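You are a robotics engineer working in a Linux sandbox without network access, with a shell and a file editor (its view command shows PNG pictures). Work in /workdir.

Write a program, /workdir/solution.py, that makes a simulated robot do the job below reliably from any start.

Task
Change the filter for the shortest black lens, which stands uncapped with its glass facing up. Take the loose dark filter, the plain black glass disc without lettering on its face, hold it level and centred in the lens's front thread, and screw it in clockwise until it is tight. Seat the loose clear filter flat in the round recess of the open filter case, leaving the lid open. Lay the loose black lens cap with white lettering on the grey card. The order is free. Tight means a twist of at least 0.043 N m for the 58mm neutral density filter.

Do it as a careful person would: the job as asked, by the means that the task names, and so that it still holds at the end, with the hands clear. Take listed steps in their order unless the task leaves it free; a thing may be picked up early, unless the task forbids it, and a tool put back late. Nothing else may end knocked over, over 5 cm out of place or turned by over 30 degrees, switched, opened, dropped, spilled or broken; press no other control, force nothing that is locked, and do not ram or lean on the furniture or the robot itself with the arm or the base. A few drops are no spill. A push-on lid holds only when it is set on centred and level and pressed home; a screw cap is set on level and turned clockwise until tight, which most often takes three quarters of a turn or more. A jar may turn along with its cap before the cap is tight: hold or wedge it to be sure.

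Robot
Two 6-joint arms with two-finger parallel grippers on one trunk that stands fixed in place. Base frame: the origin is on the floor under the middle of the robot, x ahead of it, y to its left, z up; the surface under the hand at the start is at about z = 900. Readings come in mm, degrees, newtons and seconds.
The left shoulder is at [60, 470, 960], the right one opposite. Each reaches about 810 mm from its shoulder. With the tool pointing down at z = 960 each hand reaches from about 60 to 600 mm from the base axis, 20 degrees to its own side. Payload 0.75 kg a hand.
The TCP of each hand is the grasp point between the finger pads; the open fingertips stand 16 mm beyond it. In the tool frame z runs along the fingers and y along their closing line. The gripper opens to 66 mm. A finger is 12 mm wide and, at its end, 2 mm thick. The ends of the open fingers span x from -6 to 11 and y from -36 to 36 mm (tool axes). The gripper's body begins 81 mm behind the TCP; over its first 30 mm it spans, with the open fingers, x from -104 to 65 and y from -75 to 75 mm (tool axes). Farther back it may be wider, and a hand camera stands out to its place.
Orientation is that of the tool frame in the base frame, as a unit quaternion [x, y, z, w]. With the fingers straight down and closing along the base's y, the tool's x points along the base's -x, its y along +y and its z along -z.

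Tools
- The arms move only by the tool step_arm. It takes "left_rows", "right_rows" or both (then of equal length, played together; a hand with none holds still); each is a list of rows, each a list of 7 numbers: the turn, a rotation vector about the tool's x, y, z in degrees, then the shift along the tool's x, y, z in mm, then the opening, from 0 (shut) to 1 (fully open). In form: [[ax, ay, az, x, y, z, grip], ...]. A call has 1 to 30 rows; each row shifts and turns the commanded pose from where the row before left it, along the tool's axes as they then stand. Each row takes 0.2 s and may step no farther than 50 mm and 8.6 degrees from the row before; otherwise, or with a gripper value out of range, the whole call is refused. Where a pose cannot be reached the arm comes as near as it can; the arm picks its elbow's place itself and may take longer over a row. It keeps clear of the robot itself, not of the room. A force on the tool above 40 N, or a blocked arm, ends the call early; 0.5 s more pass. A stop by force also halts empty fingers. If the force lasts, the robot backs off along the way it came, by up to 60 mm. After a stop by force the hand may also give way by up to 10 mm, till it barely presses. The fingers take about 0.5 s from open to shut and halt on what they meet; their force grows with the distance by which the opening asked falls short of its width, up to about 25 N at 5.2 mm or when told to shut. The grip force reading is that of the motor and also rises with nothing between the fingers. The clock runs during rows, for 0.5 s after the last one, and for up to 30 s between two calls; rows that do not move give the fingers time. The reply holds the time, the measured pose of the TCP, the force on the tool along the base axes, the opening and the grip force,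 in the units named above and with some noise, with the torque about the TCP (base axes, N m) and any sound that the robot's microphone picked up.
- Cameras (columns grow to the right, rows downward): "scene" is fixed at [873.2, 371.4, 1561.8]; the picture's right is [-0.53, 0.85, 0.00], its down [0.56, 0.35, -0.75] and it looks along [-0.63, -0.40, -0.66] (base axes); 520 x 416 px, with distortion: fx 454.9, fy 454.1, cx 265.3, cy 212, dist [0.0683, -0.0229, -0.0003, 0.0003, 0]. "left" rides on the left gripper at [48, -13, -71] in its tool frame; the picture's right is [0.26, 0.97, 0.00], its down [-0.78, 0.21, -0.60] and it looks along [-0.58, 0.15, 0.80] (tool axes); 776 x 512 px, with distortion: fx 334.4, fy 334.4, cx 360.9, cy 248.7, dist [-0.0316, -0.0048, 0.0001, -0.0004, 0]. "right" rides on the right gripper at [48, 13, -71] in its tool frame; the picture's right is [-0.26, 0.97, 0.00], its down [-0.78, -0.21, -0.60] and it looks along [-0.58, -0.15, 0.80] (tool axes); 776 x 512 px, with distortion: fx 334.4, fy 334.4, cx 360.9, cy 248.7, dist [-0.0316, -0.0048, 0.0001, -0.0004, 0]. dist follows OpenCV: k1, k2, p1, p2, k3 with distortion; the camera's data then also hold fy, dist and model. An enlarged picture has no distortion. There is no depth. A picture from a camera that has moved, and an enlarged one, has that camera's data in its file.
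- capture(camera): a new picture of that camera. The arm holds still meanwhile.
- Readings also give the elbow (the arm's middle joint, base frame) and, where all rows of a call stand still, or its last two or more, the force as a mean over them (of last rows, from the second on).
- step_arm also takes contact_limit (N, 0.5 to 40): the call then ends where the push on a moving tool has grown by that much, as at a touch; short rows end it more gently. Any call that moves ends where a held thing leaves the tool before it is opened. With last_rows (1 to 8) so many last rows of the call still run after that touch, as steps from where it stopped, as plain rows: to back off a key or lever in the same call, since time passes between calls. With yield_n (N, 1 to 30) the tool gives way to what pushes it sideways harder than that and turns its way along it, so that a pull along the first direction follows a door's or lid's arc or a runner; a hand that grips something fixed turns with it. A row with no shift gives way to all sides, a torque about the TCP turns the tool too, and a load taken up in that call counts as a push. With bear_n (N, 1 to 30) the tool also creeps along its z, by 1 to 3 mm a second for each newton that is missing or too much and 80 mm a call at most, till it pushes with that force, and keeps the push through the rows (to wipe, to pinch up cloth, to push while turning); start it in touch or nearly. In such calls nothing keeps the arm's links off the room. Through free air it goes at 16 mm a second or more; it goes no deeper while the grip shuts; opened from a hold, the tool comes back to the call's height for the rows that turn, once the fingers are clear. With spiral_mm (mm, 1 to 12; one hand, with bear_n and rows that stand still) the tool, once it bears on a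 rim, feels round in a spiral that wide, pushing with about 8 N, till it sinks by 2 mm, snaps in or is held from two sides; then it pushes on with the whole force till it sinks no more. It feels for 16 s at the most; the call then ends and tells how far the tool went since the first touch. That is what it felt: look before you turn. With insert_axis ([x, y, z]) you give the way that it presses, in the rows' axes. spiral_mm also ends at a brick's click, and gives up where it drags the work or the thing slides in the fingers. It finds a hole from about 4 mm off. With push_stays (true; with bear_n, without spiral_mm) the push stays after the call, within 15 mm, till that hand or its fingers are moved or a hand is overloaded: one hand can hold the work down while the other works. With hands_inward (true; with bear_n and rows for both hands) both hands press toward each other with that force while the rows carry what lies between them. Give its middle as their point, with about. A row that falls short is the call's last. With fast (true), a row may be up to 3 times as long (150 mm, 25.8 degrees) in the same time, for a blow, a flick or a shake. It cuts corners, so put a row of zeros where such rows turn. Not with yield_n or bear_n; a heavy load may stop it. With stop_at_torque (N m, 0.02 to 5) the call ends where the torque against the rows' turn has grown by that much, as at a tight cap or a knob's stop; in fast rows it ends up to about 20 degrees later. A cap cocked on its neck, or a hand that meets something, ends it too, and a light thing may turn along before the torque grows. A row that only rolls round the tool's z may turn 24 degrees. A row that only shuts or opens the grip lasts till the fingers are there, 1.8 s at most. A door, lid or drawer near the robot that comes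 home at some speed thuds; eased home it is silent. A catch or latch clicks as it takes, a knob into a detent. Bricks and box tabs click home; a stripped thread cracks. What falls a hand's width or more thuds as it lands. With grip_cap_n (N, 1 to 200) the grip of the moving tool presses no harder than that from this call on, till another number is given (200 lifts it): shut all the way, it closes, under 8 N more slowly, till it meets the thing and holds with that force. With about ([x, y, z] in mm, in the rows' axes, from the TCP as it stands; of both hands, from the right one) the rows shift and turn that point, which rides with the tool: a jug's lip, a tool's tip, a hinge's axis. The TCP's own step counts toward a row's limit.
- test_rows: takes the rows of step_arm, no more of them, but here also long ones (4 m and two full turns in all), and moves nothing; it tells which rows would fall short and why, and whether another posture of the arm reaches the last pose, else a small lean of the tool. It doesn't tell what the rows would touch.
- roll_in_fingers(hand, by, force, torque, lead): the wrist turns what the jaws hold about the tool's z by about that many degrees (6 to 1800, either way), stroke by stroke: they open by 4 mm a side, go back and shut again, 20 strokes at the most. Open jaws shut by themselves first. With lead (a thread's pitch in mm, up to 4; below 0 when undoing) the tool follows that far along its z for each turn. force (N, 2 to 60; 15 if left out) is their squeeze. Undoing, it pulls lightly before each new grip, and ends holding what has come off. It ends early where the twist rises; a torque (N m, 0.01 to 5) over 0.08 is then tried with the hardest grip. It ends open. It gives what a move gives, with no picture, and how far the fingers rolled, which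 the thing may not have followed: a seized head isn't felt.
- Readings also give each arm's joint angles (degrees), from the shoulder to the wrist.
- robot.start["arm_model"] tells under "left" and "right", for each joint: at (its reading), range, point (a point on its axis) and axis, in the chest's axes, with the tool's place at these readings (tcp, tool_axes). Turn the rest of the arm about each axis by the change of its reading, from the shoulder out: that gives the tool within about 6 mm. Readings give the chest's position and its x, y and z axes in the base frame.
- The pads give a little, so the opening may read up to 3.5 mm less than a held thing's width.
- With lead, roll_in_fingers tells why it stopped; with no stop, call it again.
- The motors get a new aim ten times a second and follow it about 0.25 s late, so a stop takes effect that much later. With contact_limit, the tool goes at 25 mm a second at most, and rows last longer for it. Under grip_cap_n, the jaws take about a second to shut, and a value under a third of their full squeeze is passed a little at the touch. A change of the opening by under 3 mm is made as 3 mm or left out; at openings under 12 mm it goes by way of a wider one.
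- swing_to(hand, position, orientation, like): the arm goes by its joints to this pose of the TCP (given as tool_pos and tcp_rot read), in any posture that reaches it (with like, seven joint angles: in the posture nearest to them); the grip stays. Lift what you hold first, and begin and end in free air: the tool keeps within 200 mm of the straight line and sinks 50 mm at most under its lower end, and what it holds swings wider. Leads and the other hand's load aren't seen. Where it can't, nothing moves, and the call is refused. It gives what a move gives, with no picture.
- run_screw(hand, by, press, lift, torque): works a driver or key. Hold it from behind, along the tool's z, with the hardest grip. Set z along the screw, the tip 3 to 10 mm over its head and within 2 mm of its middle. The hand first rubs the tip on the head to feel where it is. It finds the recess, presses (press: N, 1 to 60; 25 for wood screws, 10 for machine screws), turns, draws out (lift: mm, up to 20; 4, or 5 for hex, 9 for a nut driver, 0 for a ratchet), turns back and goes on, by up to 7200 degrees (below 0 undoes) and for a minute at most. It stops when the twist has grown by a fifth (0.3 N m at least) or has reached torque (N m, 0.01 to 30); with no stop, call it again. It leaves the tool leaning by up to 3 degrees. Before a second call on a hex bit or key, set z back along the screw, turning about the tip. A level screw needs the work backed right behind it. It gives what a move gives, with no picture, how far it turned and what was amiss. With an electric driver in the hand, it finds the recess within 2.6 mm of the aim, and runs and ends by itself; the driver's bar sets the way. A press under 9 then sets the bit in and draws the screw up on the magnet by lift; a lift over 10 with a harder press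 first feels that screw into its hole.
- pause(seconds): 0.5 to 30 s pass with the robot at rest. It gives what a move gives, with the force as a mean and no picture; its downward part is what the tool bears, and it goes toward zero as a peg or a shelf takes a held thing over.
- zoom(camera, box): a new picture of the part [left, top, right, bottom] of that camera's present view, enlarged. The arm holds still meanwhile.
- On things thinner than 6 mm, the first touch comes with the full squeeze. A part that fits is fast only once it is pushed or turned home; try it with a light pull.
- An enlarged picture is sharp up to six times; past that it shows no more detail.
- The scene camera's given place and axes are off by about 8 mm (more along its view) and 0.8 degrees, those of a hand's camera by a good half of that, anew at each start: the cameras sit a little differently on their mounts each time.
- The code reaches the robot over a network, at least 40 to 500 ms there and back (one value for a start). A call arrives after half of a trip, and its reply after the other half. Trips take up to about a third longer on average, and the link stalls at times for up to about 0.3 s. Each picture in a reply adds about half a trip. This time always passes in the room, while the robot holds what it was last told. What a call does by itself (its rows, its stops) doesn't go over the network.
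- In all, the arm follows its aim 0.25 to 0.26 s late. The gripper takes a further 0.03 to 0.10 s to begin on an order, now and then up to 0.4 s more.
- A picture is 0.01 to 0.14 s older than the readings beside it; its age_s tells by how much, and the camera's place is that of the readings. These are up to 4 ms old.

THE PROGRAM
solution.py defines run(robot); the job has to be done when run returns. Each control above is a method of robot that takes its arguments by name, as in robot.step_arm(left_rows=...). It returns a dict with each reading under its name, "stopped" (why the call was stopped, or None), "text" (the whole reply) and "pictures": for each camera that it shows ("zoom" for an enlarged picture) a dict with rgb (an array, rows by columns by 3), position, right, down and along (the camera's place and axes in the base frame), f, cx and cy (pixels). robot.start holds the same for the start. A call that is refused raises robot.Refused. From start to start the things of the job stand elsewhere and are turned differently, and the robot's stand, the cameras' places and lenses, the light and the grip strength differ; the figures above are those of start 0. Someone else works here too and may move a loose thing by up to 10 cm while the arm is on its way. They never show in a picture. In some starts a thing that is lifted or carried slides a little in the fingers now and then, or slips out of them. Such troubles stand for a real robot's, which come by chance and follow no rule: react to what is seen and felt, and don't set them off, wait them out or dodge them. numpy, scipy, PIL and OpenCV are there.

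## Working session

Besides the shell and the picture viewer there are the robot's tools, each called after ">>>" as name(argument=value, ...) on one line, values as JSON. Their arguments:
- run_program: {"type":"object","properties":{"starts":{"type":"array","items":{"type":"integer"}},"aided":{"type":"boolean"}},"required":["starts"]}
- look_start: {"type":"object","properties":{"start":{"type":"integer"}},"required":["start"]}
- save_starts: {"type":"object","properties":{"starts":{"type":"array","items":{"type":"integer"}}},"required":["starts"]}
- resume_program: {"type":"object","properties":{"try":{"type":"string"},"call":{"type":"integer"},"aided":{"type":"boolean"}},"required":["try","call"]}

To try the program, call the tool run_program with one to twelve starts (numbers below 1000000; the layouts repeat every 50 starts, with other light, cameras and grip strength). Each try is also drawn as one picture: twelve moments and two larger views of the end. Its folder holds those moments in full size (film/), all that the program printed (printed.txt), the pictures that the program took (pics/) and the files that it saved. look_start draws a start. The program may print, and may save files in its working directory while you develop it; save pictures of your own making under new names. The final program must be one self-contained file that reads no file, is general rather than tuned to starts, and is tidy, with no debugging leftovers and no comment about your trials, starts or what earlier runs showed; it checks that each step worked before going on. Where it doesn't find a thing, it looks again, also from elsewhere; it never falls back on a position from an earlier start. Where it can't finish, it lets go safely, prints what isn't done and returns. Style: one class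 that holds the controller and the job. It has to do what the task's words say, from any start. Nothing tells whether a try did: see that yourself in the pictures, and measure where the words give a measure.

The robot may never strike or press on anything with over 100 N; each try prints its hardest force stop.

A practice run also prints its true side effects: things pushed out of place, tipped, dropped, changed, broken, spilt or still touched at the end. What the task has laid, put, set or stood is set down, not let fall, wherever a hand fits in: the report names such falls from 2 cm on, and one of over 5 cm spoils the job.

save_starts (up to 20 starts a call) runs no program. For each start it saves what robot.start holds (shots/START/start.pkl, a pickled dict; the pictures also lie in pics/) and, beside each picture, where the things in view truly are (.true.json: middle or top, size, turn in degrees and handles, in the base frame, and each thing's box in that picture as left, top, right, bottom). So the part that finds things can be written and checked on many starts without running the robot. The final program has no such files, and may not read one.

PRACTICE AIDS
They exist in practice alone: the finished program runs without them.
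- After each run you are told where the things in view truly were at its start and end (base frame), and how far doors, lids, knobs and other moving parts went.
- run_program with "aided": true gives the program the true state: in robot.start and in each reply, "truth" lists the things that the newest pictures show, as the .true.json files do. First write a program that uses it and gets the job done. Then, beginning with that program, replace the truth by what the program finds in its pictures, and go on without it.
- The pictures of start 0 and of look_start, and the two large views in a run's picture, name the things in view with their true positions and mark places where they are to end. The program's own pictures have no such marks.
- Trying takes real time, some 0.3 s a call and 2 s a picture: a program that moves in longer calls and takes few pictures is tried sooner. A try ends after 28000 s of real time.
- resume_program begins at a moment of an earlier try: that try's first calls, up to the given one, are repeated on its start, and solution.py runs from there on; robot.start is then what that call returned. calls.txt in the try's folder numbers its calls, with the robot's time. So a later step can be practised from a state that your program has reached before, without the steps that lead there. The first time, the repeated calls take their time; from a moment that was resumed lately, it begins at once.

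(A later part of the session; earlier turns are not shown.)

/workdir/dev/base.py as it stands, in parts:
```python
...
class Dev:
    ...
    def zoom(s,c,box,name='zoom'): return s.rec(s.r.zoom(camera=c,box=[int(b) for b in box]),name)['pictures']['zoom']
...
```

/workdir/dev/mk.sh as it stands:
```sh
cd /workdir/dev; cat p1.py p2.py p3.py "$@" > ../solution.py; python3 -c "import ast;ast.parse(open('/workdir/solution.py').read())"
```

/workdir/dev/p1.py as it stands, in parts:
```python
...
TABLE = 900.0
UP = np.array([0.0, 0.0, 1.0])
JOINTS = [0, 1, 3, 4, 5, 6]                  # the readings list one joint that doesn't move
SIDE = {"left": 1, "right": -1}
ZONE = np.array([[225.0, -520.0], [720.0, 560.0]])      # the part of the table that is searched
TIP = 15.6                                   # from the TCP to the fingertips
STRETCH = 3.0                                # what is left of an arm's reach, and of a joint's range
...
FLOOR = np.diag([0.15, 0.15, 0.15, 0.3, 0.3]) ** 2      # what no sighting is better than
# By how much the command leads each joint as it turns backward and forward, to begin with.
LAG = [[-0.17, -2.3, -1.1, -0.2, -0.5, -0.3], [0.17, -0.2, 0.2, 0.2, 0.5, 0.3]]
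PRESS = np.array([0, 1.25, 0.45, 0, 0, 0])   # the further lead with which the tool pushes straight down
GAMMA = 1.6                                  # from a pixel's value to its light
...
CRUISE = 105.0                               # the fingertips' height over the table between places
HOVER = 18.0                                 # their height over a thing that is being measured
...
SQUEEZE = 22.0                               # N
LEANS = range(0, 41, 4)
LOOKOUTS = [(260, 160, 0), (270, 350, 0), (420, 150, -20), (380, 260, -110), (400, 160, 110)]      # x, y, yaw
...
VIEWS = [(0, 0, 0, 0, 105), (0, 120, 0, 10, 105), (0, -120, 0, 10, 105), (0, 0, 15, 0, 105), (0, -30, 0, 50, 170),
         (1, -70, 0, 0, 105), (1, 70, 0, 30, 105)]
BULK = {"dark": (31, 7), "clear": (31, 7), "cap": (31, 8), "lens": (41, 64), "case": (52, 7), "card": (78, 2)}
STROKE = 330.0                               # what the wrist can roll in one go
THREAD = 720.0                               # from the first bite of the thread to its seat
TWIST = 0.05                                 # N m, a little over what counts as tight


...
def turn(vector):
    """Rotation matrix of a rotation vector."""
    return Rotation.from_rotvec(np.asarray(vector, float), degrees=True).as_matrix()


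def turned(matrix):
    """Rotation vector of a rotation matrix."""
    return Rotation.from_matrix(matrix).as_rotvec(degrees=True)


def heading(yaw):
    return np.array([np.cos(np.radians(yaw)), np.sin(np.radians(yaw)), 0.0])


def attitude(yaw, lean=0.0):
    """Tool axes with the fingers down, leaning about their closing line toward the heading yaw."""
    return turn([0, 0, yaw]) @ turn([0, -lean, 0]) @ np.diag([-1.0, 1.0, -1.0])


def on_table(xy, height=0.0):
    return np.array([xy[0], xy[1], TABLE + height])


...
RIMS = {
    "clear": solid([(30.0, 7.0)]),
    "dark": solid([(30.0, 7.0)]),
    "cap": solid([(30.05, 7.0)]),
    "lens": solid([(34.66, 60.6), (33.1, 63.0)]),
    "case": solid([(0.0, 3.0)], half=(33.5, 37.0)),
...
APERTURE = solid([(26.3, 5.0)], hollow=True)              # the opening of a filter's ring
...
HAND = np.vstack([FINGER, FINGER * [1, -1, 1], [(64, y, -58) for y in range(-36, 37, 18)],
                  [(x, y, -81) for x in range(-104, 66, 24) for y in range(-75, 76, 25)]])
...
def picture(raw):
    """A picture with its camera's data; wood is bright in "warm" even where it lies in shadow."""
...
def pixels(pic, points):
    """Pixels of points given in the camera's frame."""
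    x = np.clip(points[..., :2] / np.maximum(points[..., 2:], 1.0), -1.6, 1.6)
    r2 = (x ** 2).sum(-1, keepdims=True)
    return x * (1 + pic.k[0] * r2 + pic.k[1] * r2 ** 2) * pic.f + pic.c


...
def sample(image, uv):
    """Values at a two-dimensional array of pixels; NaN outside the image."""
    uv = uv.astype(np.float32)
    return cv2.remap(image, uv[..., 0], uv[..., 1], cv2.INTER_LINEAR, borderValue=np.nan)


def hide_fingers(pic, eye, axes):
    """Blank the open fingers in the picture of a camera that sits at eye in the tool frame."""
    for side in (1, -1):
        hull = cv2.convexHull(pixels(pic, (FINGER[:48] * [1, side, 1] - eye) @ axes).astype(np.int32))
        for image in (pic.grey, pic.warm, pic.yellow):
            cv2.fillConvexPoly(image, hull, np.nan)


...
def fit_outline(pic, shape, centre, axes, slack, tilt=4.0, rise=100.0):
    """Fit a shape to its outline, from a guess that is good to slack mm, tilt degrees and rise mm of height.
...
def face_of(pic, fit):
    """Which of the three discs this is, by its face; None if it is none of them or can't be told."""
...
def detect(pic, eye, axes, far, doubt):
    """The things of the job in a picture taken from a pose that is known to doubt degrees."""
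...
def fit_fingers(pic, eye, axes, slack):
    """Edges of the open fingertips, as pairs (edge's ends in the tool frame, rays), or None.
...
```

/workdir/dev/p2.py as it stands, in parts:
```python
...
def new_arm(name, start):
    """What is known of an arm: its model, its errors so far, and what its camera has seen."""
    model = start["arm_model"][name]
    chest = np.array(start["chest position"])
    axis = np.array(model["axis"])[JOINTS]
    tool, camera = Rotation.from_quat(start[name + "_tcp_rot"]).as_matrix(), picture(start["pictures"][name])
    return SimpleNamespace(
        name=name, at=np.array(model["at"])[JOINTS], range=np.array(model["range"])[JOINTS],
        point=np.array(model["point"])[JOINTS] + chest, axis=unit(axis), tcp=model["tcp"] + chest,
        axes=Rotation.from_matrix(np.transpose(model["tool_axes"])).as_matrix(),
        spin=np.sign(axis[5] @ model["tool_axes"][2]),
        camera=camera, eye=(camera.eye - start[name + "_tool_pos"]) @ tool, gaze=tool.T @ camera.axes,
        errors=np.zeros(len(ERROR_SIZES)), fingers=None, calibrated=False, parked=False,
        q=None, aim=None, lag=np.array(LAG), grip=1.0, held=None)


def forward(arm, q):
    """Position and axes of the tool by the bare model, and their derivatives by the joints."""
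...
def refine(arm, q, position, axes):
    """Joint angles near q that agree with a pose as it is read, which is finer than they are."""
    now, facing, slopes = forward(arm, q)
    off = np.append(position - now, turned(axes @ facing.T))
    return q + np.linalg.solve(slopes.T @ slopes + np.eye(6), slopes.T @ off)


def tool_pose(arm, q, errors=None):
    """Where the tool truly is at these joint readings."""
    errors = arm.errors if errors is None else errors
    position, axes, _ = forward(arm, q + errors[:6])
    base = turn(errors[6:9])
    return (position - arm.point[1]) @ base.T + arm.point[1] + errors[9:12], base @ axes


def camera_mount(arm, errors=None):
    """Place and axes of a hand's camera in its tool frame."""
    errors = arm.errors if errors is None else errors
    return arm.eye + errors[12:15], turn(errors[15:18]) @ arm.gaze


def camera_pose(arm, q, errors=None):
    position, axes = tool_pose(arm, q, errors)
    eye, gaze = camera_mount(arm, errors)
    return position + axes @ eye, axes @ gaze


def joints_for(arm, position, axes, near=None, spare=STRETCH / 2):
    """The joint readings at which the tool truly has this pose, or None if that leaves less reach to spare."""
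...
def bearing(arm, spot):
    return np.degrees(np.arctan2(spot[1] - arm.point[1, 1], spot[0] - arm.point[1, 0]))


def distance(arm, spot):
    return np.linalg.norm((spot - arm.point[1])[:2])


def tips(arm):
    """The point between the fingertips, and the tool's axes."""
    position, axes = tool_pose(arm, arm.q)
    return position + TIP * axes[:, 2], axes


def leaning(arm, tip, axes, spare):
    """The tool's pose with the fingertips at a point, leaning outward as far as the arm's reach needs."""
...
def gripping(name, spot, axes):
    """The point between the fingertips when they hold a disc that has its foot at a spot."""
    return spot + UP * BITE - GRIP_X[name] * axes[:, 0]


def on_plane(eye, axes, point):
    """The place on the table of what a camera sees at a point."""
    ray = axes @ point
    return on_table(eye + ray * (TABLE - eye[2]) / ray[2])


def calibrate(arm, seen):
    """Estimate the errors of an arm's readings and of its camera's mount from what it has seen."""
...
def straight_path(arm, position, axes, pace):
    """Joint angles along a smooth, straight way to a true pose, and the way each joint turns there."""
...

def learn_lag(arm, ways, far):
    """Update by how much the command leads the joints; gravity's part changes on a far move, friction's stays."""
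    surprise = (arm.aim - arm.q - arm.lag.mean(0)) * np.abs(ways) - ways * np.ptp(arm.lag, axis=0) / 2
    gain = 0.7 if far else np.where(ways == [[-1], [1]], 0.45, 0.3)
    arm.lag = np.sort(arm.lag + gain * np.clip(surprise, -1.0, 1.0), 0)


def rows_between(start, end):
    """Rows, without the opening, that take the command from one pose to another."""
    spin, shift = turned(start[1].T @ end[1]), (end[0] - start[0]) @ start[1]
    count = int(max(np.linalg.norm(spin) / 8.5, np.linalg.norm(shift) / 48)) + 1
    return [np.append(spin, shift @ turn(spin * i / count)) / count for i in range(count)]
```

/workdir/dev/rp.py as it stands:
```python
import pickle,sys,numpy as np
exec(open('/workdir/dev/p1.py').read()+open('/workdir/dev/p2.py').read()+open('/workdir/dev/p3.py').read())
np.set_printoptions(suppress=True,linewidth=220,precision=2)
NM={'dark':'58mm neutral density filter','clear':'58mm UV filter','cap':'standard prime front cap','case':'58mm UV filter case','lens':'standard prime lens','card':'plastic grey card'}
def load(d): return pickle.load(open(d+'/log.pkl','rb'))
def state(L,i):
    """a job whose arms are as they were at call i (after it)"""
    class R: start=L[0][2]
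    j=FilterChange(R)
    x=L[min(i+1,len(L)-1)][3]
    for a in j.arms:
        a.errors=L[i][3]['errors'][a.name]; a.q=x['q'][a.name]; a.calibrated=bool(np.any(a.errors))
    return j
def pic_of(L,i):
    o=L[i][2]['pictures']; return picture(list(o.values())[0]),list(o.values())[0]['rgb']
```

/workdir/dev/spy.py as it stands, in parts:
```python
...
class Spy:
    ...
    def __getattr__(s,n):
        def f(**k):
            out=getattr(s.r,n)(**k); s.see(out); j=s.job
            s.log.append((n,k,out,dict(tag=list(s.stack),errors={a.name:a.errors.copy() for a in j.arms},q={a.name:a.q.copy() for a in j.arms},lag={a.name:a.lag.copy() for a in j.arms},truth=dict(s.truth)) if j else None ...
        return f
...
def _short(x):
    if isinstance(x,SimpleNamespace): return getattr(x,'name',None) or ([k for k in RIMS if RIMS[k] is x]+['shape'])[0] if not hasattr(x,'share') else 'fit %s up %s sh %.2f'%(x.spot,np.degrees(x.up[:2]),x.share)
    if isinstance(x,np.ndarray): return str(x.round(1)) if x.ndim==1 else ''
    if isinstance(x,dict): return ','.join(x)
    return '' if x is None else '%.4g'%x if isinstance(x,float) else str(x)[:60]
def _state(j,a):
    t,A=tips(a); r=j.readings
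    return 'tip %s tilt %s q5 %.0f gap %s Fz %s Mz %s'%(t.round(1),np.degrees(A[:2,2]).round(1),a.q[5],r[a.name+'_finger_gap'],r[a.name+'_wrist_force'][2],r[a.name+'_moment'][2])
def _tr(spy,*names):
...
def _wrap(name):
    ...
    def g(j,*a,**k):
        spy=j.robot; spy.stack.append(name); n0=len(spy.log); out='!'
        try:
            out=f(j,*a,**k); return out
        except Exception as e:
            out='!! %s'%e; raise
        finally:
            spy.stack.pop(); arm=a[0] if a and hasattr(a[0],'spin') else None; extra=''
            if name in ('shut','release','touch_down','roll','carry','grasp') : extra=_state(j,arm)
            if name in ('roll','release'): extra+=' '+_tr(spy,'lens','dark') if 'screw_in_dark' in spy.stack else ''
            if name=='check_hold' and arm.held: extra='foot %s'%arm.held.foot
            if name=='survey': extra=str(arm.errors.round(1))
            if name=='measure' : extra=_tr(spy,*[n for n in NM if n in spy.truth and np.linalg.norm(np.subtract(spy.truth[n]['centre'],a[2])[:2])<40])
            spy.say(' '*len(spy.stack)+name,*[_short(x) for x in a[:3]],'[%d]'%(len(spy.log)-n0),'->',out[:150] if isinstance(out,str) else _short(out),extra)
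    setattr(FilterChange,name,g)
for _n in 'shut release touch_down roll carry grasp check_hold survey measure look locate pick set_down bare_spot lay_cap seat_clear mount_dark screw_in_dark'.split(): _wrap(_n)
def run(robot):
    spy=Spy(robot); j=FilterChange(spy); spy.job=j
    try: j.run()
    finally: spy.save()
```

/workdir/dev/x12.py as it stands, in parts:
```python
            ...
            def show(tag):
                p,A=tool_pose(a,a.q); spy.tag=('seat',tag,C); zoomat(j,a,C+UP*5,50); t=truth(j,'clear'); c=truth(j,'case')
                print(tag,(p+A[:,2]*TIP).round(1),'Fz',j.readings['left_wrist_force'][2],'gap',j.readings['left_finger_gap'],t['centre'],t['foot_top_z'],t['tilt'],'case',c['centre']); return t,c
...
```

```bash
cd /workdir && cp dev/p1.py dev/p1_023.py && cp dev/p2.py dev/p2_023.py && cp dev/p3.py dev/p3_023.py && python3 - <<'EOF'
import re
def sub(f,a,b):
    s=open(f).read(); assert s.count(a)==1,(f,a,s.count(a)); open(f,'w').write(s.replace(a,b))
p1,p2,p3='dev/p1.py','dev/p2.py','dev/p3.py'
sub(p1,'''# By how much the command leads each joint as it turns backward and forward, to begin with.
LAG = [[-0.17, -2.3, -1.1, -0.2, -0.5, -0.3], [0.17, -0.2, 0.2, 0.2, 0.5, 0.3]]
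''','''# By how much the command has to lead each joint as it turns backward and forward, and per mm of the arm's reach.
LAG = np.array([[-0.16, -0.05, -0.85, -0.15, -0.3, -0.3], [0.16, 1.0, 0.15, 0.15, 0.3, 0.3]])
LAG_PER_MM = np.outer([-0.005, -0.0026], [0, 1, 0, 0, 0, 0])
''')
sub(p1,'''TIP = 15.6 ''','''MIDDLE = np.stack(np.broadcast_arrays(*np.ogrid[200:561:10, -320:321:10], TABLE), -1)      # where both hands reach
TIP = 15.6 ''')
sub(p1,'''THREAD = 720.0                               # from the first bite of the thread to its seat
TWIST = 0.05                                 # N m, a little over what counts as tight
''','''PITCH, DEPTH = 0.75, 1.5                     # of the dark filter's thread, and how far it goes in
TIGHT = 0.043                                # N m
''')
sub(p2,"lag=np.array(LAG), grip","trim=np.zeros((2, 6)), grip")
s=open(p2).read()
a,b=s.index('def learn_lag'),s.index('def rows_between')
s=s[:a]+'''def lead(arm, q, ways=0):
    """By how much the command has to lead the joints at q, against gravity and against friction on their ways."""
    radius = np.linalg.norm((forward(arm, q)[0] - arm.point[1])[..., :2], axis=-1)
    lag = LAG + arm.trim + radius[..., None, None] * LAG_PER_MM
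    return lag.mean(-2) + ways * np.diff(lag, axis=-2)[..., 0, :] / 2


def learn_lead(arm, ways):
    """Trim the lead by how far the last move has left the tool from its goal."""
    slopes = forward(arm, arm.q)[2] * np.repeat([1, 3], 3)[:, None]
    short = arm.aim - lead(arm, arm.q, ways) - arm.q
    short = np.linalg.solve(slopes.T @ slopes + 2 * np.eye(6), slopes.T @ slopes @ short)
    gain = np.where(ways == [[-1], [1]], 0.45, 0.2)
    arm.trim = np.clip(arm.trim + gain * np.clip(short, -0.5, 0.5), -0.7, 0.7)


'''+s[b:]
open(p2,'w').write(s)
EOF
cat > dev/p3.py <<'EOF'


class Setback(Exception):
    """A step didn't go as it should."""


class FilterChange:
    """Moves the arms and does the job."""

    def __init__(self, robot):
        self.robot, self.readings, self.places = robot, {}, {}
        self.wood = np.zeros(MIDDLE.shape[:2], bool)      # where the table's top has been seen
        self.lens = None                     # the lens's foot, as last measured from close by
        self.screwed = None                  # how far the dark filter has been turned since it was set on
        self.arms = [new_arm(name, robot.start) for name in SIDE]
        self.note(robot.start)

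    # ------------------------------------------------------------------------------------- moving

    def note(self, reply):
        self.readings.update(reply)
        for arm in self.arms:
            arm.q = refine(arm, np.array(self.readings[arm.name + "_joint angles"])[JOINTS],
                           self.readings[arm.name + "_tool_pos"],
                           Rotation.from_quat(self.readings[arm.name + "_tcp_rot"]).as_matrix())
        return reply

    def command(self, arm, aim):
        """Give the joints an absolute command near where they stand; tells why they stopped, if they did."""
        position, axes, _ = forward(arm, aim)
        reply = self.note(self.robot.swing_to(hand=arm.name, position=position.tolist(),
                                              orientation=Rotation.from_matrix(axes).as_quat().tolist(),
                                              like=self.readings[arm.name + "_joint angles"]))
        arm.aim = None if reply["stopped"] else aim
        return reply["stopped"]

    def rest(self, arm, push=0.0):
        """Put the command in the middle of the joints' friction, where nothing creeps, or push down from there."""
        if self.command(arm, arm.q + lead(arm, arm.q) + push * PRESS):
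            raise Setback(f"the {arm.name} arm doesn't come to rest")

    def play(self, arm, rows, **options):
        """Run rows of six numbers with the arm's present opening; tells why they stopped, if they did."""
        rows = [[*map(float, row), arm.grip] for row in rows]
        for first in range(0, len(rows), 30):
            reply = self.note(self.robot.step_arm(**{arm.name + "_rows": rows[first:first + 30]}, **options))
            if reply["stopped"]:
                arm.aim = None
                return reply["stopped"]
        return None

    def move(self, arm, position, axes, pace):
        """Go straight to a true pose; tells the way each joint last turned, or None if the move was stopped."""
        if arm.aim is None:
            self.rest(arm)
        arm.parked = False
        path, ways = straight_path(arm, position, axes, pace)
        aims = path + lead(arm, path, ways)
        if np.linalg.norm(position - tool_pose(arm, arm.q)[0]) < 4 and np.abs(path[-1] - arm.q).max() < 3:
            stopped = self.command(arm, aims[-1])
        else:
            poses = [forward(arm, aim) for aim in (arm.aim, *aims)]
            arm.aim = aims[-1]
            stopped = self.play(arm, [row for ends in zip(poses, poses[1:]) for row in rows_between(*ends)] + [np.zeros(6)])
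        if arm.held and not self.holds(arm):
            raise Setback(f"the {arm.held.name} has slipped out")
        return None if stopped else ways[-1]

    def reach(self, arm, tip, axes, within=5.0, pace=25.0):
        """Bring the fingertips to a point, and correct till they are there.

        The less exact the pose has to be, the farther it keeps from the arm's full stretch, where
        friction reads as a force large enough to stop a move.
        """
        position, axes = leaning(arm, tip, axes, np.clip(5 * within, STRETCH, 25))

        def miss_by():
            now, facing = tips(arm)
            return max(np.linalg.norm((now - tip)[:2]), 0.7 * abs(now[2] - tip[2]),
                       0.7 * np.linalg.norm(turned(facing @ axes.T)))

        trim, hindered = arm.trim, 0
        for attempt in range(30):
            ways = self.move(arm, position, axes, pace)
            if ways is not None:
                learn_lead(arm, ways)
                if miss_by() < within * max(1, attempt / 12):
                    self.rest(arm)
                    if miss_by() < 1.2 * within * max(1, attempt / 12):
                        return
            hindered = hindered + 1 if ways is None or miss_by() > within + 1.5 else 0
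            if hindered > 4:
                break
        arm.trim = trim
        raise Setback("the hand doesn't come to its place")

    def rise(self, arm, height=CRUISE):
        tip, axes = tips(arm)
        if tip[2] < TABLE + height - 10:
            self.reach(arm, on_table(tip, height), axes, pace=15.0)

    def park(self, arm):
        if not arm.parked:
            self.rise(arm)
            self.reach(arm, on_table((250, 470 * SIDE[arm.name]), 210), attitude(0), within=15.0)
            arm.parked = True

    def travel(self, arm, spot, axes, height=CRUISE):
        """Go over a spot, high above all things and with the other arm out of the way."""
        self.park(self.arms[arm is self.arms[0]])
        self.rise(arm)
        self.reach(arm, on_table(spot, height), axes)

    def roll(self, arm, by, pace, **options):
        """Turn the hand clockwise about its own axis; tells how far it went, and whether it was stopped."""
        start, count = arm.q[5], int(abs(by) / pace) + 1
        arm.aim = arm.aim + np.eye(6)[5] * by * arm.spin
        stopped = self.play(arm, [[0, 0, by / count, 0, 0, 0]] * count, **options)
        return arm.spin * (arm.q[5] - start), bool(stopped)

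    def twist(self, arm):
        """The torque that works against a clockwise roll, the wrist's own friction included."""
        return -Rotation.from_quat(self.readings[arm.name + "_tcp_rot"]).inv().apply(self.readings[arm.name + "_moment"])[2]

    def holds(self, arm):
        """Whether the shut fingers stand a disc's width apart."""
        return arm.grip == 0 and 56.0 < self.readings[arm.name + "_finger_gap"] < 63.5

    def shut(self, arm):
        arm.grip = 0.0
        self.play(arm, np.zeros((7, 6)), grip_cap_n=SQUEEZE)
        if not self.holds(arm):
            raise Setback("the fingers didn't close on the disc")

    def release(self, arm):
        arm.grip, arm.held = 1.0, None
        self.play(arm, np.zeros((4, 6)))

    # ------------------------------------------------------------------------------------ looking

    def remember(self, found, eye, axes):
        """Note where things are; nothing is taken to have jumped farther than someone would move it."""
        for name, fit in found.items():
            spot = on_plane(eye, axes, fit.centre)
            if name not in self.places or np.linalg.norm(spot - self.places[name].spot) < 140:
                side = axes @ fit.axes[:, 0]
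                self.places[name] = SimpleNamespace(spot=spot, yaw=np.degrees(np.arctan2(side[1], side[0])))

    def close_up(self, arm, centre, size):
        """An enlarged picture of what lies within size mm of a point in the camera's frame."""
        whole = arm.camera.size
        half = min(size * arm.camera.f[0] / centre[2] / whole[1], 0.49) * whole
        middle = np.clip(pixels(arm.camera, centre), half, whole - half)
        box = np.append(middle - half, middle + half).astype(int).tolist()
        return picture(self.robot.zoom(camera=arm.name, box=box)["pictures"]["zoom"])

    def look(self, arm):
        pic = picture(self.robot.capture(camera=arm.name)["pictures"][arm.name])
        hide_fingers(pic, *camera_mount(arm))
        eye, axes = camera_pose(arm, arm.q)
        found = detect(pic, eye, axes, 450, 1 if arm.calibrated else 4)
        self.remember(found, eye, axes)
        if arm.calibrated:
            self.wood |= sample(pic.yellow, pixels(pic, (MIDDLE - eye) @ axes)) > 0.5 * np.nanpercentile(pic.yellow, 85)
        return found

    def look_out(self, arm, lookout):
        x, y, yaw = lookout
        self.travel(arm, (x, y * SIDE[arm.name]), attitude(yaw * SIDE[arm.name]), 190)
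        self.look(arm)

    def look_at_scene(self, raw, names):
        pic = picture(raw)
        found = detect(pic, pic.eye, pic.axes, 1500, 1)
        self.remember({name: found[name] for name in names if name in found}, pic.eye, pic.axes)

    def spot_of(self, name):
        """Where a thing was last seen; if that isn't known, both hands and the scene camera search."""
        for arm in sorted(self.arms, key=lambda arm: arm.parked):
            for lookout in LOOKOUTS:
                if name not in self.places:
                    self.look_out(arm, lookout)
        if name not in self.places:
            for arm in self.arms:
                self.park(arm)
            self.look_at_scene(self.robot.capture(camera="scene")["pictures"]["scene"], [name])
        if name not in self.places:
            raise Setback(f"the {name} isn't to be found")
        return self.places[name].spot

    def nearest_arm(self, name):
        spot = self.spot_of(name)
        return min(self.arms, key=lambda arm: distance(arm, spot))

    def locate(self, arm, name):
        """Look at a thing from above, if need be from two more sides, and tell where it is now."""
        spot = self.spot_of(name)
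        for swing, short, height in ((0, 0, CRUISE), (25, 70, 160), (-70, 40, 140)):
            yaw = bearing(arm, spot) + swing
            self.travel(arm, spot - (short + RIMS[name].radius) * heading(yaw), attitude(yaw), height)
            if name in self.look(arm):
                return self.places[name].spot
        del self.places[name]
        raise Setback(f"the {name} is no longer where it was")

    def measure(self, arm, shape, spot, frame, slack, least, pic=None, **doubts):
        """Fit a shape that is thought to stand at a spot; least is the share of its outline that has to show."""
        eye, axes = camera_pose(arm, arm.q)
        if pic is None:
            pic = self.close_up(arm, (spot + UP * shape.height - eye) @ axes, shape.radius + slack + 6)
        fit = fit_outline(pic, shape, (spot - eye) @ axes, axes.T @ frame, slack, **doubts)
        if fit is None or fit.share < least:
            raise Setback("a thing isn't where it was expected")
        fit.pic, fit.up = pic, axes @ fit.axes[:, 2]
        fit.spot = eye + axes @ fit.centre + shape.height * (fit.up - frame[:, 2])
        return fit

    def survey(self, arm):
        """Calibrate an arm on its own fingertips and on two things that it sees from several sides."""
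        marks, seen = [], []
        for lookout in LOOKOUTS:
            self.look_out(arm, lookout)
            marks = [name for name in ("dark", "clear", "case", "cap")
                     if name in self.places and distance(arm, self.places[name].spot) < 610]
            if len(marks) > 1:
                break
        for mark, swing, lean, short, height in VIEWS * 2 * bool(marks):
            if len(seen) >= len(VIEWS) and arm.fingers:
                break
            name = marks[mark % len(marks)]
            spot = self.places[name].spot
            yaw = bearing(arm, spot) + swing
            self.travel(arm, spot - short * heading(yaw), attitude(yaw, lean), height)
            if not arm.fingers:
                eye, gaze = camera_mount(arm)
                arm.fingers = fit_fingers(self.close_up(arm, ([3, 0, 8] - eye) @ gaze, 38), eye, gaze, 12)
            rough = self.look(arm).get(name)
            if rough:
                pic = self.close_up(arm, rough.centre, RIMS[name].radius + 12)
                fit = fit_outline(pic, RIMS[name], rough.centre, rough.axes, 2.5)
                if fit and fit.share > 0.65:
                    seen.append(SimpleNamespace(name=name, q=arm.q, fit=fit))
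        if len(seen) < 4 or not arm.fingers:
            raise Setback(f"the {arm.name} hand saw too little to calibrate itself")
        calibrate(arm, seen)
        self.look_out(arm, LOOKOUTS[0])

    # ----------------------------------------------------------------------------------- planning

    def room(self, points, ignored):
        """How far points are from each thing that is in the way; the case's lid may lie on either side."""
        things = {name: (place.spot, *BULK[name]) for name, place in self.places.items() if name not in ignored}
        for side in (-1, 1) if "case" in things else ():
            things["lid", side] = (things["case"][0] + 78 * side * heading(self.places["case"].yaw), 50, 11)
        return {name: np.maximum(np.linalg.norm((points - spot)[:, :2], axis=1) - radius, points[:, 2] - TABLE - height).min()
                for name, (spot, radius, height) in things.items()}

    def way_in(self, arm, name, spot, lean, target=None):
        """The attitude with this lean that leaves most room to hold a disc at a spot; None if there is none."""
        options = []
        for swing in range(-150, 151, 15):
            axes = attitude(bearing(arm, spot) + swing, lean)
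            position = gripping(name, spot, axes) - TIP * axes[:, 2]
            room = self.room(position + HAND @ axes.T, (name, target, "card"))
            if room.get("lens", 99) > 6:
                options.append((sum(max(25 - gap, 0) ** 2 for gap in room.values()) + 0.1 * abs(swing), position, axes))
        for _, position, axes in sorted(options, key=lambda option: option[0]):
            if joints_for(arm, position + 8 * UP, axes, spare=10) is not None:
                return axes
        return None

    def ways(self, name, spot, target=None):
        """The arms and leans with which a disc can be held at a spot, the most upright first."""
        ways = [(arm, lean) for lean in LEANS for arm in sorted(self.arms, key=lambda arm: distance(arm, spot))
                if self.way_in(arm, name, spot, lean, target) is not None]
        return [(arm, lean) for arm, lean in ways if lean <= ways[0][1] + 8]

    def bare_spot(self, name, givers, takers):
        """A roomy spot on the table where one of the givers can lay a disc for one of the takers, and that giver."""
        bare = cv2.erode(self.wood.astype(np.uint8), cv2.getStructuringElement(cv2.MORPH_ELLIPSE, (9, 9)), borderValue=0)
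        rooms = [(min(self.room(spot[None], (name,)).values(), default=99), spot) for spot in MIDDLE[bare > 0]]
        spots = [spot for room, spot in sorted(rooms, key=lambda r: 0.02 * abs(r[1][1]) - min(r[0], 70)) if room > 36]

        def suits(spot, arm, lean):
            axes = attitude(bearing(arm, spot), lean)
            return (joints_for(arm, spot - TIP * axes[:, 2] + 12 * UP, axes, spare=16) is not None
                    and self.way_in(arm, name, spot, lean) is not None)

        for taker in takers:
            for giver in givers:
                for spot in spots:
                    if suits(spot, *giver) and suits(spot, *taker):
                        return spot, giver
        raise Setback(f"there is no free place for the {name}")

    # ----------------------------------------------------------------------------------- handling

    def grasp(self, arm, name, spot, axes, lean):
        """Close the fingers on a disc that has just been measured."""
        self.reach(arm, gripping(name, spot, axes), axes, within=0.7, pace=5.0)
        self.shut(arm)
        tip, axes = tips(arm)
        arm.held = SimpleNamespace(name=name, lean=lean, foot=(spot - tip) @ axes, frame=axes.T)

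    def pick(self, arm, name, lean):
        spot = self.locate(arm, name)
        axes = self.way_in(arm, name, spot, lean)
        if axes is None:
            raise Setback(f"the {name} is out of this hand's reach")
        self.travel(arm, spot, axes)
        self.reach(arm, gripping(name, spot, axes) + UP * (HOVER + 4), axes, within=2.0, pace=15.0)
        fit = self.measure(arm, RIMS[name], spot, np.eye(3), 5, 0.5, tilt=1.0)
        if face_of(fit.pic, fit) not in (name, None):
            del self.places[name]
            raise Setback(f"this is not the {name}")
        self.grasp(arm, name, fit.spot, axes, lean)
        self.origins[name] = self.places.pop(name).spot
        self.rise(arm, 30)
        self.check_hold(arm)

    def fetch(self, name, takers):
        """Get a disc into the first hand of these (arm, lean) that can take it; if none can, lay it nearer first."""
        if not takers:
            raise Setback(f"the place for the {name} is out of reach")
        for _ in range(2):
            spot = self.spot_of(name)
            for arm, lean in takers:
                if self.way_in(arm, name, spot, lean) is not None:
                    self.pick(arm, name, lean)
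                    return arm
            between, (arm, lean) = self.bare_spot(name, self.ways(name, spot), takers)
            self.pick(arm, name, lean)
            self.set_down(arm, between)
        raise Setback(f"the {name} doesn't come within reach")

    def check_hold(self, arm, pic=None):
        """Measure how a disc sits in the fingers."""
        tip, axes = tips(arm)
        held = arm.held
        fit = self.measure(arm, RIMS[held.name], tip + axes @ held.foot, axes @ held.frame, 4, 0.5, pic)
        held.foot = (fit.spot - tip) @ axes
        tilt = np.degrees(np.linalg.norm(np.cross(fit.up @ axes, held.frame[:, 2])))
        if tilt > (9 if held.name == "cap" else 4):
            raise Setback(f"the {held.name} has tipped in the fingers")

    def carry(self, arm, spot, axes, within, pace=5.0):
        """Bring the foot of the held disc to a spot."""
        self.reach(arm, spot - axes @ arm.held.foot, axes, within, pace)

    def set_down(self, arm, spot):
        """Lay the held disc on the table or the card."""
        name = arm.held.name
        axes = self.way_in(arm, name, spot, arm.held.lean)
        if axes is None:
            raise Setback(f"there is no way to lay the {name} down")
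        self.travel(arm, spot, axes)
        self.carry(arm, spot + UP * 12, axes, 2.5, pace=15.0)
        self.carry(arm, spot + UP * 2, axes, 2.0, pace=3.0)
        self.release(arm)
        self.places[name] = SimpleNamespace(spot=on_table(spot), yaw=0.0)
        self.rise(arm)

    def recover(self):
        """After a setback, put back what a hand holds, and go up with open fingers."""
        for arm in self.arms:
            if arm.held and self.holds(arm):
                self.set_down(arm, self.origins[arm.held.name])
            elif arm.grip < 1:
                self.rest(arm)
                self.release(arm)
            self.rise(arm)

    # ---------------------------------------------------------------------------------------- job

    def calibrate_arms(self):
        """Calibrate the arms."""
        for arm in self.arms:
            if not arm.calibrated:
                self.survey(arm)

    def cap_on_card(self):
        card = self.places["card"]
        offset = (self.spot_of("cap") - card.spot) @ turn([0, 0, card.yaw])
        return (np.abs(offset[:2]) < RIMS["card"].half - 32).all()

    def lay_cap(self):
        """Lay the cap on the card."""
        card = self.locate(self.nearest_arm("card"), "card") + UP * RIMS["card"].height
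        arm = self.fetch("cap", self.ways("cap", card))
        self.set_down(arm, card)
        self.locate(arm, "cap")
        self.locate(arm, "card")
        if not self.cap_on_card():
            raise Setback("the cap doesn't lie wholly on the card")

    def seat_clear(self):
        """Seat the clear filter in the case."""
        spot = self.locate(self.nearest_arm("case"), "case")
        frame, floor = turn([0, 0, self.places["case"].yaw]), UP * RIMS["case"].height
        arm = self.fetch("clear", self.ways("clear", spot + floor, "case"))
        lean = arm.held.lean
        axes = self.way_in(arm, "clear", spot + floor, lean, "case")
        self.travel(arm, spot, axes)
        self.carry(arm, spot + UP * 14, axes, 1.0, pace=15.0)
        case = self.measure(arm, RIMS["case"], spot, frame, 5, 0.45, tilt=0.5, rise=1.0)
        for _ in range(4):
            self.carry(arm, case.spot + floor + UP * 5, axes, 0.8)
            self.carry(arm, case.spot + floor + UP * 1.8, axes, 0.4)
            self.release(arm)
            self.reach(arm, on_table(case.spot, 60), axes, pace=10.0)
            case = self.measure(arm, RIMS["case"], case.spot, frame, 5, 0.55, tilt=0.5)
            disc = self.measure(arm, APERTURE, case.spot + floor, np.eye(3), 4, 0.4, case.pic, tilt=0.02, rise=0.02)
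            if np.linalg.norm((disc.spot - case.spot)[:2]) < 0.9:
                return
            self.reach(arm, disc.spot + UP * HOVER, axes, within=2.0)
            self.grasp(arm, "clear", disc.spot + UP, axes, lean)
        raise Setback("the clear filter doesn't sink into the recess")

    def hover_over_lens(self, arm, way=1):
        """Go just above the lens, with the wrist wound up for a stroke clockwise (way 1) or back; tells that attitude."""
        mouth, ahead = self.lens + MOUTH, bearing(arm, self.lens)
        q = joints_for(arm, *leaning(arm, mouth, attitude(ahead), STRETCH))
        axes = attitude(ahead + way * STROKE / 2 + arm.spin * q[5])
        self.rise(arm, MOUTH[2] + HOVER + 4)
        self.reach(arm, mouth + UP * (HOVER + 2), axes, within=2.0, pace=10.0)
        return axes

    def measure_lens(self, arm):
        """Measure anew where the lens stands, while the dark filter hides a part of it."""
        fit = self.measure(arm, RIMS["lens"], self.lens, np.eye(3), 6, 0.45, tilt=0.02, rise=0.02)
        self.lens = fit.spot
        return fit

    def set_on_lens(self, arm):
        """Set the held dark filter level and centred on the lens's thread."""
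        axes = self.hover_over_lens(arm)
        self.check_hold(arm, self.measure_lens(arm).pic)
        self.carry(arm, self.lens + MOUTH + UP * 5, axes, 1.0)
        self.carry(arm, self.lens + MOUTH + UP * 1.2, axes, 0.55)
        self.release(arm)
        self.screwed = 0.0

    def inspect_dark(self, arm):
        """How deep the dark filter sits in the lens; None if it sits askew."""
        lens = self.measure_lens(arm)
        if lens.share > 0.82:
            self.screwed = None
            raise Setback("the dark filter isn't on the lens")
        ring = self.measure(arm, RIMS["dark"], self.lens + MOUTH, np.eye(3), 5, 0.4, lens.pic, tilt=1.0)
        offset = ring.spot - self.lens - MOUTH
        return None if np.linalg.norm(offset[:2]) > 0.8 else -offset[2]

    def stroke(self, arm, axes, by, pace, push, **options):
        """Grip the dark filter on the lens and turn it, with a push that holds the lens fast on the table."""
        self.reach(arm, self.lens + MOUTH + UP * 2.8, axes, within=0.8, pace=3.0)
        self.shut(arm)
        self.rest(arm, push)
        by, stopped = self.roll(arm, by, pace, **options)
        self.screwed += by
        return stopped

    def screw_in_dark(self):
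        """Screw the dark filter into the lens."""
        arm = self.nearest_arm("lens")
        spot = self.locate(arm, "lens")
        if self.screwed is None:
            self.lens = spot
            self.hover_over_lens(arm)
            self.lens = self.measure(arm, RIMS["lens"], spot, np.eye(3), 4, 0.7, tilt=1.0, rise=1.0).spot
            self.fetch("dark", [(arm, 0)])
            self.travel(arm, self.lens, attitude(bearing(arm, self.lens)))
            self.set_on_lens(arm)
        else:
            self.lens = np.append(spot[:2], self.lens[2])
        for _ in range(2):
            axes = self.hover_over_lens(arm)
            depth = self.inspect_dark(arm)
            self.stroke(arm, axes, STROKE, 11.5, 1.3, stop_at_torque=0.05)
            self.rest(arm)
            self.release(arm)
        axes = self.hover_over_lens(arm)
        depth = self.inspect_dark(arm)

    def run(self):
        self.origins = {}
        self.look_at_scene(self.robot.start["pictures"]["scene"], ("lens", "case", "card"))
        for step in (self.calibrate_arms, self.screw_in_dark):
            for _ in range(4):
                try:
                    self.recover()
                    step()
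                    break
                except (Setback, self.robot.Refused) as setback:
                    print(f"{step.__name__}: {setback}")
            else:
                print(f"Not done: {step.__name__}")


def run(robot):
    FilterChange(robot).run()
EOF
python3 - <<'EOF'
def sub(f,a,b):
    s=open(f).read(); assert s.count(a)==1,(f,a,s.count(a)); open(f,'w').write(s.replace(a,b))
sub('/workdir/dev/p1.py','STROKE = 330.0 ','MOUTH = np.array([0.0, 0.0, 63.0])           # from the lens\'s foot to its thread\nSTROKE = 330.0 ')
f='/workdir/dev/spy.py'
sub(f,"lag={a.name:a.lag.copy() for a in j.arms}","trim={a.name:a.trim.copy() for a in j.arms},aim={a.name:a.aim for a in j.arms}")
sub(f,"'shut release touch_down roll carry grasp check_hold survey measure look locate pick set_down bare_spot lay_cap seat_clear mount_dark screw_in_dark'","'shut release roll carry grasp check_hold survey measure look locate pick set_down bare_spot lay_cap seat_clear set_on_lens inspect_dark stroke screw_in_dark'")
sub(f,"Fz %s Mz %s'%(t.round(1),np.degrees(A[:2,2]).round(1),a.q[5],r[a.name+'_finger_gap'],r[a.name+'_wrist_force'][2],r[a.name+'_moment'][2])","Fz %s tw %.3f'%(t.round(1),np.degrees(A[:2,2]).round(1),a.q[5],r[a.name+'_finger_gap'],r[a.name+'_wrist_force'][2],j.twist(a))")
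sub(f,"    if isinstance(x,dict): return ','.join(x)\n","    if isinstance(x,dict): return ','.join(x)\n    if isinstance(x,tuple): return ' '.join(_short(y) for y in x)\n")
sub(f,"    try: j.run()\n","    try: j.run()\n")
EOF
sed -i 's/            spy.say(/            if name in ("stroke",): extra=str(j.screwed)\n            spy.say(/' dev/spy.py
sh dev/mk.sh spy.py && cat > dev/f5.py <<'EOF'
exec(open('/workdir/dev/rp.py').read())
# convergence of tight lens fit, and false fits
rng=np.random.default_rng(0)
for s,i,spot in [(0,264,[376.74,-108.23,899.5]),(0,285,[376.74,-108.23,899.5]),(2,391,[441.42,-82.18,900.6]),(2,519,[439,-87.06,900.6]),(5,256,[376.14,-19.52,900.06])]:
    L=load('runs/023_start%d'%s); spot=np.array(spot)
    while not L[i][2].get('pictures'): i-=1
    j=state(L,i); a=j.arms[1]; pic,rgb=pic_of(L,i); eye,axes=camera_pose(a,a.q)
    for d in (0,3,5,8,15,30):
        R=[]
        for k in range(12):
            f=fit_outline(pic,RIMS['lens'],(spot+d*heading(30*k)-eye)@axes,axes.T,6,tilt=.02,rise=.02)
            R.append((99,0) if f is None else (np.linalg.norm(eye+axes@f.centre-spot),f.share))
        R=np.array(R); ok=R[:,0]<0.4
        print(s,i,d,'ok',ok.sum(),'shares ok',R[ok,1].min().round(2) if ok.any() else '', 'bad',[tuple(r.round(2).tolist()) for r in R[~ok] if r[1]>0.3])
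EOF
python3 dev/f5.py
```

```text
0 264 0 ok 12 shares ok 0.73 bad []
0 264 3 ok 12 shares ok 0.73 bad []
0 264 5 ok 12 shares ok 0.73 bad []
0 264 8 ok 9 shares ok 0.73 bad []
0 264 15 ok 2 shares ok 0.73 bad []
0 264 30 ok 0 shares ok  bad []
0 285 0 ok 12 shares ok 0.61 bad []
0 285 3 ok 12 shares ok 0.61 bad []
0 285 5 ok 12 shares ok 0.61 bad []
0 285 8 ok 11 shares ok 0.6 bad []
0 285 15 ok 0 shares ok  bad []
0 285 30 ok 0 shares ok  bad []
2 391 0 ok 12 shares ok 0.56 bad []
2 391 3 ok 12 shares ok 0.55 bad []
2 391 5 ok 12 shares ok 0.55 bad []
2 391 8 ok 10 shares ok 0.55 bad []
2 391 15 ok 3 shares ok 0.54 bad []
2 391 30 ok 0 shares ok  bad []
2 519 0 ok 12 shares ok 0.66 bad []
2 519 3 ok 12 shares ok 0.66 bad []
2 519 5 ok 12 shares ok 0.66 bad []
2 519 8 ok 12 shares ok 0.66 bad []
2 519 15 ok 1 shares ok 0.66 bad []
2 519 30 ok 0 shares ok  bad []
5 256 0 ok 12 shares ok 0.76 bad []
5 256 3 ok 12 shares ok 0.75 bad []
5 256 5 ok 12 shares ok 0.75 bad []
5 256 8 ok 9 shares ok 0.75 bad []
5 256 15 ok 3 shares ok 0.75 bad []
5 256 30 ok 0 shares ok  bad []
```

>>> run_program(starts=[5,28], aided=true)

```text
start 5: the program ran to its end; ended at 379 s after 190 calls; force stops 0; side effects: none; picture: runs/025_start5/film.png
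truly, at the start (base frame, mm): standard prime lens middle [380.0, -20.0, 936.0], turned -90.0 degrees; 58mm UV filter middle [383.0, 161.0, 903.0], turned 119.0 degrees; 58mm UV filter case top [539.0, 259.0, 903.0], turned 117.0 degrees; standard prime front cap middle [272.0, -144.0, 904.0], turned 51.0 degrees; plastic grey card middle [514.0, 94.0, 901.0], turned -114.0 degrees; standard lens focus ring middle [380.0, -20.0, 949.0], turned to 0.0 degrees (shut 0.0, open 110.0); standard prime rear cap middle [380.0, -20.0, 907.0], turned -90.0 degrees; 58mm neutral density filter middle [450.0, -120.0, 903.0], turned -90.0 degrees; 58mm UV filter case middle [539.0, 259.0, 904.0], turned 117.0 degrees; 58mm UV filter case lid middle [609.0, 295.0, 905.0], turned to 175.0 degrees (shut 0.0, open 175.0); 58mm neutral density filter case lid middle [650.0, -127.0, 922.0], turned to -0.0 degrees (shut 0.0, open 175.0); 58mm neutral density filter case middle [652.0, -126.0, 913.0], turned -71.0 degrees
truly, at the end (base frame, mm): standard prime lens middle [383.0, -26.0, 936.0], turned -87.0 degrees; 58mm UV filter middle [383.0, 161.0, 903.0], turned 119.0 degrees; 58mm UV filter case top [539.0, 259.0, 903.0], turned 117.0 degrees; standard prime front cap middle [272.0, -144.0, 904.0], turned 51.0 degrees; plastic grey card middle [514.0, 94.0, 901.0], turned -114.0 degrees; 58mm neutral density filter middle [383.0, -26.0, 967.0], turned 32.0 degrees; standard lens focus ring middle [383.0, -26.0, 949.0], turned to 0.0 degrees (shut 0.0, open 110.0); standard prime rear cap middle [383.0, -26.0, 907.0], turned -87.0 degrees; 58mm neutral density filter case lid middle [650.0, -127.0, 922.0], turned to -0.0 degrees (shut 0.0, open 175.0); 58mm UV filter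 case middle [539.0, 259.0, 904.0], turned 117.0 degrees; 77mm polarizing filter case lid middle [711.0, -105.0, 923.0], turned to -0.0 degrees (shut 0.0, open 175.0); 77mm polarizing filter case middle [713.0, -105.0, 914.0], turned -71.0 degrees; 58mm UV filter case lid middle [609.0, 295.0, 905.0], turned to 175.0 degrees (shut 0.0, open 175.0); 58mm polarizing filter case lid middle [757.0, 138.0, 926.0], turned to -0.0 degrees (shut 0.0, open 175.0); 58mm polarizer ring middle [757.0, 137.0, 923.0], turned to 0.0 degrees (shut 0.0, open 360.0); 77mm UV filter case lid middle [780.0, -103.0, 912.0], turned to -0.0 degrees (shut 0.0, open 175.0)
truly, parts that move: standard lens focus ring turns from 0 (shut) to 110 (open) degrees: 0 at the start, 0 to 0 on the way, 0 at the end; 58mm UV filter case lid turns from 0 (shut) to 175 (open) degrees: 175 at the start, 175 to 175 on the way, 175 at the end; 58mm neutral density filter case lid turns from 0 (shut) to 175 (open) degrees: -0 at the start, -0 to -0 on the way, -0 at the end; 58mm polarizing filter case lid turns from 0 (shut) to 175 (open) degrees: -0 at the start, -0 to -0 on the way, -0 at the end; 58mm polarizer ring turns from 0 (shut) to 360 (open) degrees: 0 at the start, 0 to 0 on the way, 0 at the end; 82mm UV filter case lid turns from 0 (shut) to 175 (open) degrees: -0 at the start, -0 to -0 on the way, -0 at the end; 77mm polarizing filter case lid turns from 0 (shut) to 175 (open) degrees: -0 at the start, -0 to -0 on the way, -0 at the end; 77mm polarizer ring turns from 0 (shut) to 360 (open) degrees: -0 at the start, -0 to -0 on the way, -0 at the end
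screw_in_dark: a thing isn't where it was expected
screw_in_dark: the fingers didn't close on the disc
screw_in_dark: a thing isn't where it was expected
screw_in_dark: a thing isn't where it was expected
Not done: screw_in_dark

start 28: the program ran to its end; ended at 341 s after 162 calls; force stops 0; side effects: none; picture: runs/025_start28/film.png
truly, at the start (base frame, mm): standard prime lens middle [380.0, -220.0, 936.0], turned -90.0 degrees; 58mm UV filter middle [408.0, 0.0, 903.0], turned -63.0 degrees; 58mm UV filter case top [414.0, 268.0, 903.0], turned 66.0 degrees; standard prime front cap middle [272.0, -339.0, 904.0], turned 66.0 degrees; plastic grey card middle [615.0, -93.0, 901.0], turned 161.0 degrees; standard lens focus ring middle [380.0, -220.0, 949.0], turned to 0.0 degrees (shut 0.0, open 110.0); standard prime rear cap middle [380.0, -220.0, 907.0], turned -90.0 degrees; 58mm neutral density filter middle [450.0, -320.0, 903.0], turned -90.0 degrees; 58mm UV filter case middle [414.0, 268.0, 904.0], turned 66.0 degrees; 58mm UV filter case lid middle [486.0, 236.0, 905.0], turned to 175.0 degrees (shut 0.0, open 175.0); 58mm neutral density filter case lid middle [650.0, -327.0, 922.0], turned to -0.0 degrees (shut 0.0, open 175.0); 58mm neutral density filter case middle [652.0, -326.0, 913.0], turned -71.0 degrees
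truly, at the end (base frame, mm): standard prime lens middle [379.0, -220.0, 936.0], turned -92.0 degrees; 58mm UV filter middle [408.0, 0.0, 903.0], turned -63.0 degrees; 58mm UV filter case top [414.0, 268.0, 903.0], turned 66.0 degrees; standard prime front cap middle [272.0, -339.0, 904.0], turned 66.0 degrees; plastic grey card middle [615.0, -93.0, 901.0], turned 161.0 degrees; 58mm neutral density filter middle [379.0, -220.0, 965.0], turned 73.0 degrees; standard lens focus ring middle [379.0, -220.0, 949.0], turned to 0.0 degrees (shut 0.0, open 110.0); standard prime rear cap middle [379.0, -220.0, 907.0], turned -92.0 degrees; 58mm neutral density filter case lid middle [650.0, -327.0, 922.0], turned to -0.0 degrees (shut 0.0, open 175.0); 58mm neutral density filter case middle [652.0, -326.0, 913.0], turned -71.0 degrees; 58mm UV filter case middle [414.0, 268.0, 904.0], turned 66.0 degrees; 77mm polarizing filter case lid middle [711.0, -305.0, 923.0], turned to -0.0 degrees (shut 0.0, open 175.0); 58mm UV filter case lid middle [486.0, 236.0, 905.0], turned to 175.0 degrees (shut 0.0, open 175.0); 58mm polarizing filter case lid middle [757.0, -62.0, 926.0], turned to -0.0 degrees (shut 0.0, open 175.0); 58mm polarizer ring middle [757.0, -63.0, 923.0], turned to 0.0 degrees (shut 0.0, open 360.0); 58mm polarizing filter middle [757.0, -63.0, 919.0], turned -28.0 degrees
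truly, parts that move: standard lens focus ring turns from 0 (shut) to 110 (open) degrees: 0 at the start, 0 to 0 on the way, 0 at the end; 58mm UV filter case lid turns from 0 (shut) to 175 (open) degrees: 175 at the start, 175 to 175 on the way, 175 at the end; 58mm neutral density filter case lid turns from 0 (shut) to 175 (open) degrees: -0 at the start, -0 to -0 on the way, -0 at the end; 58mm polarizing filter case lid turns from 0 (shut) to 175 (open) degrees: -0 at the start, -0 to -0 on the way, -0 at the end; 58mm polarizer ring turns from 0 (shut) to 360 (open) degrees: 0 at the start, 0 to 0 on the way, 0 at the end; 82mm UV filter case lid turns from 0 (shut) to 175 (open) degrees: -0 at the start, -0 to -0 on the way, -0 at the end; 77mm polarizing filter case lid turns from 0 (shut) to 175 (open) degrees: -0 at the start, -0 to -0 on the way, -0 at the end; 77mm polarizer ring turns from 0 (shut) to 360 (open) degrees: -0 at the start, -0 to -0 on the way, -0 at the end
```

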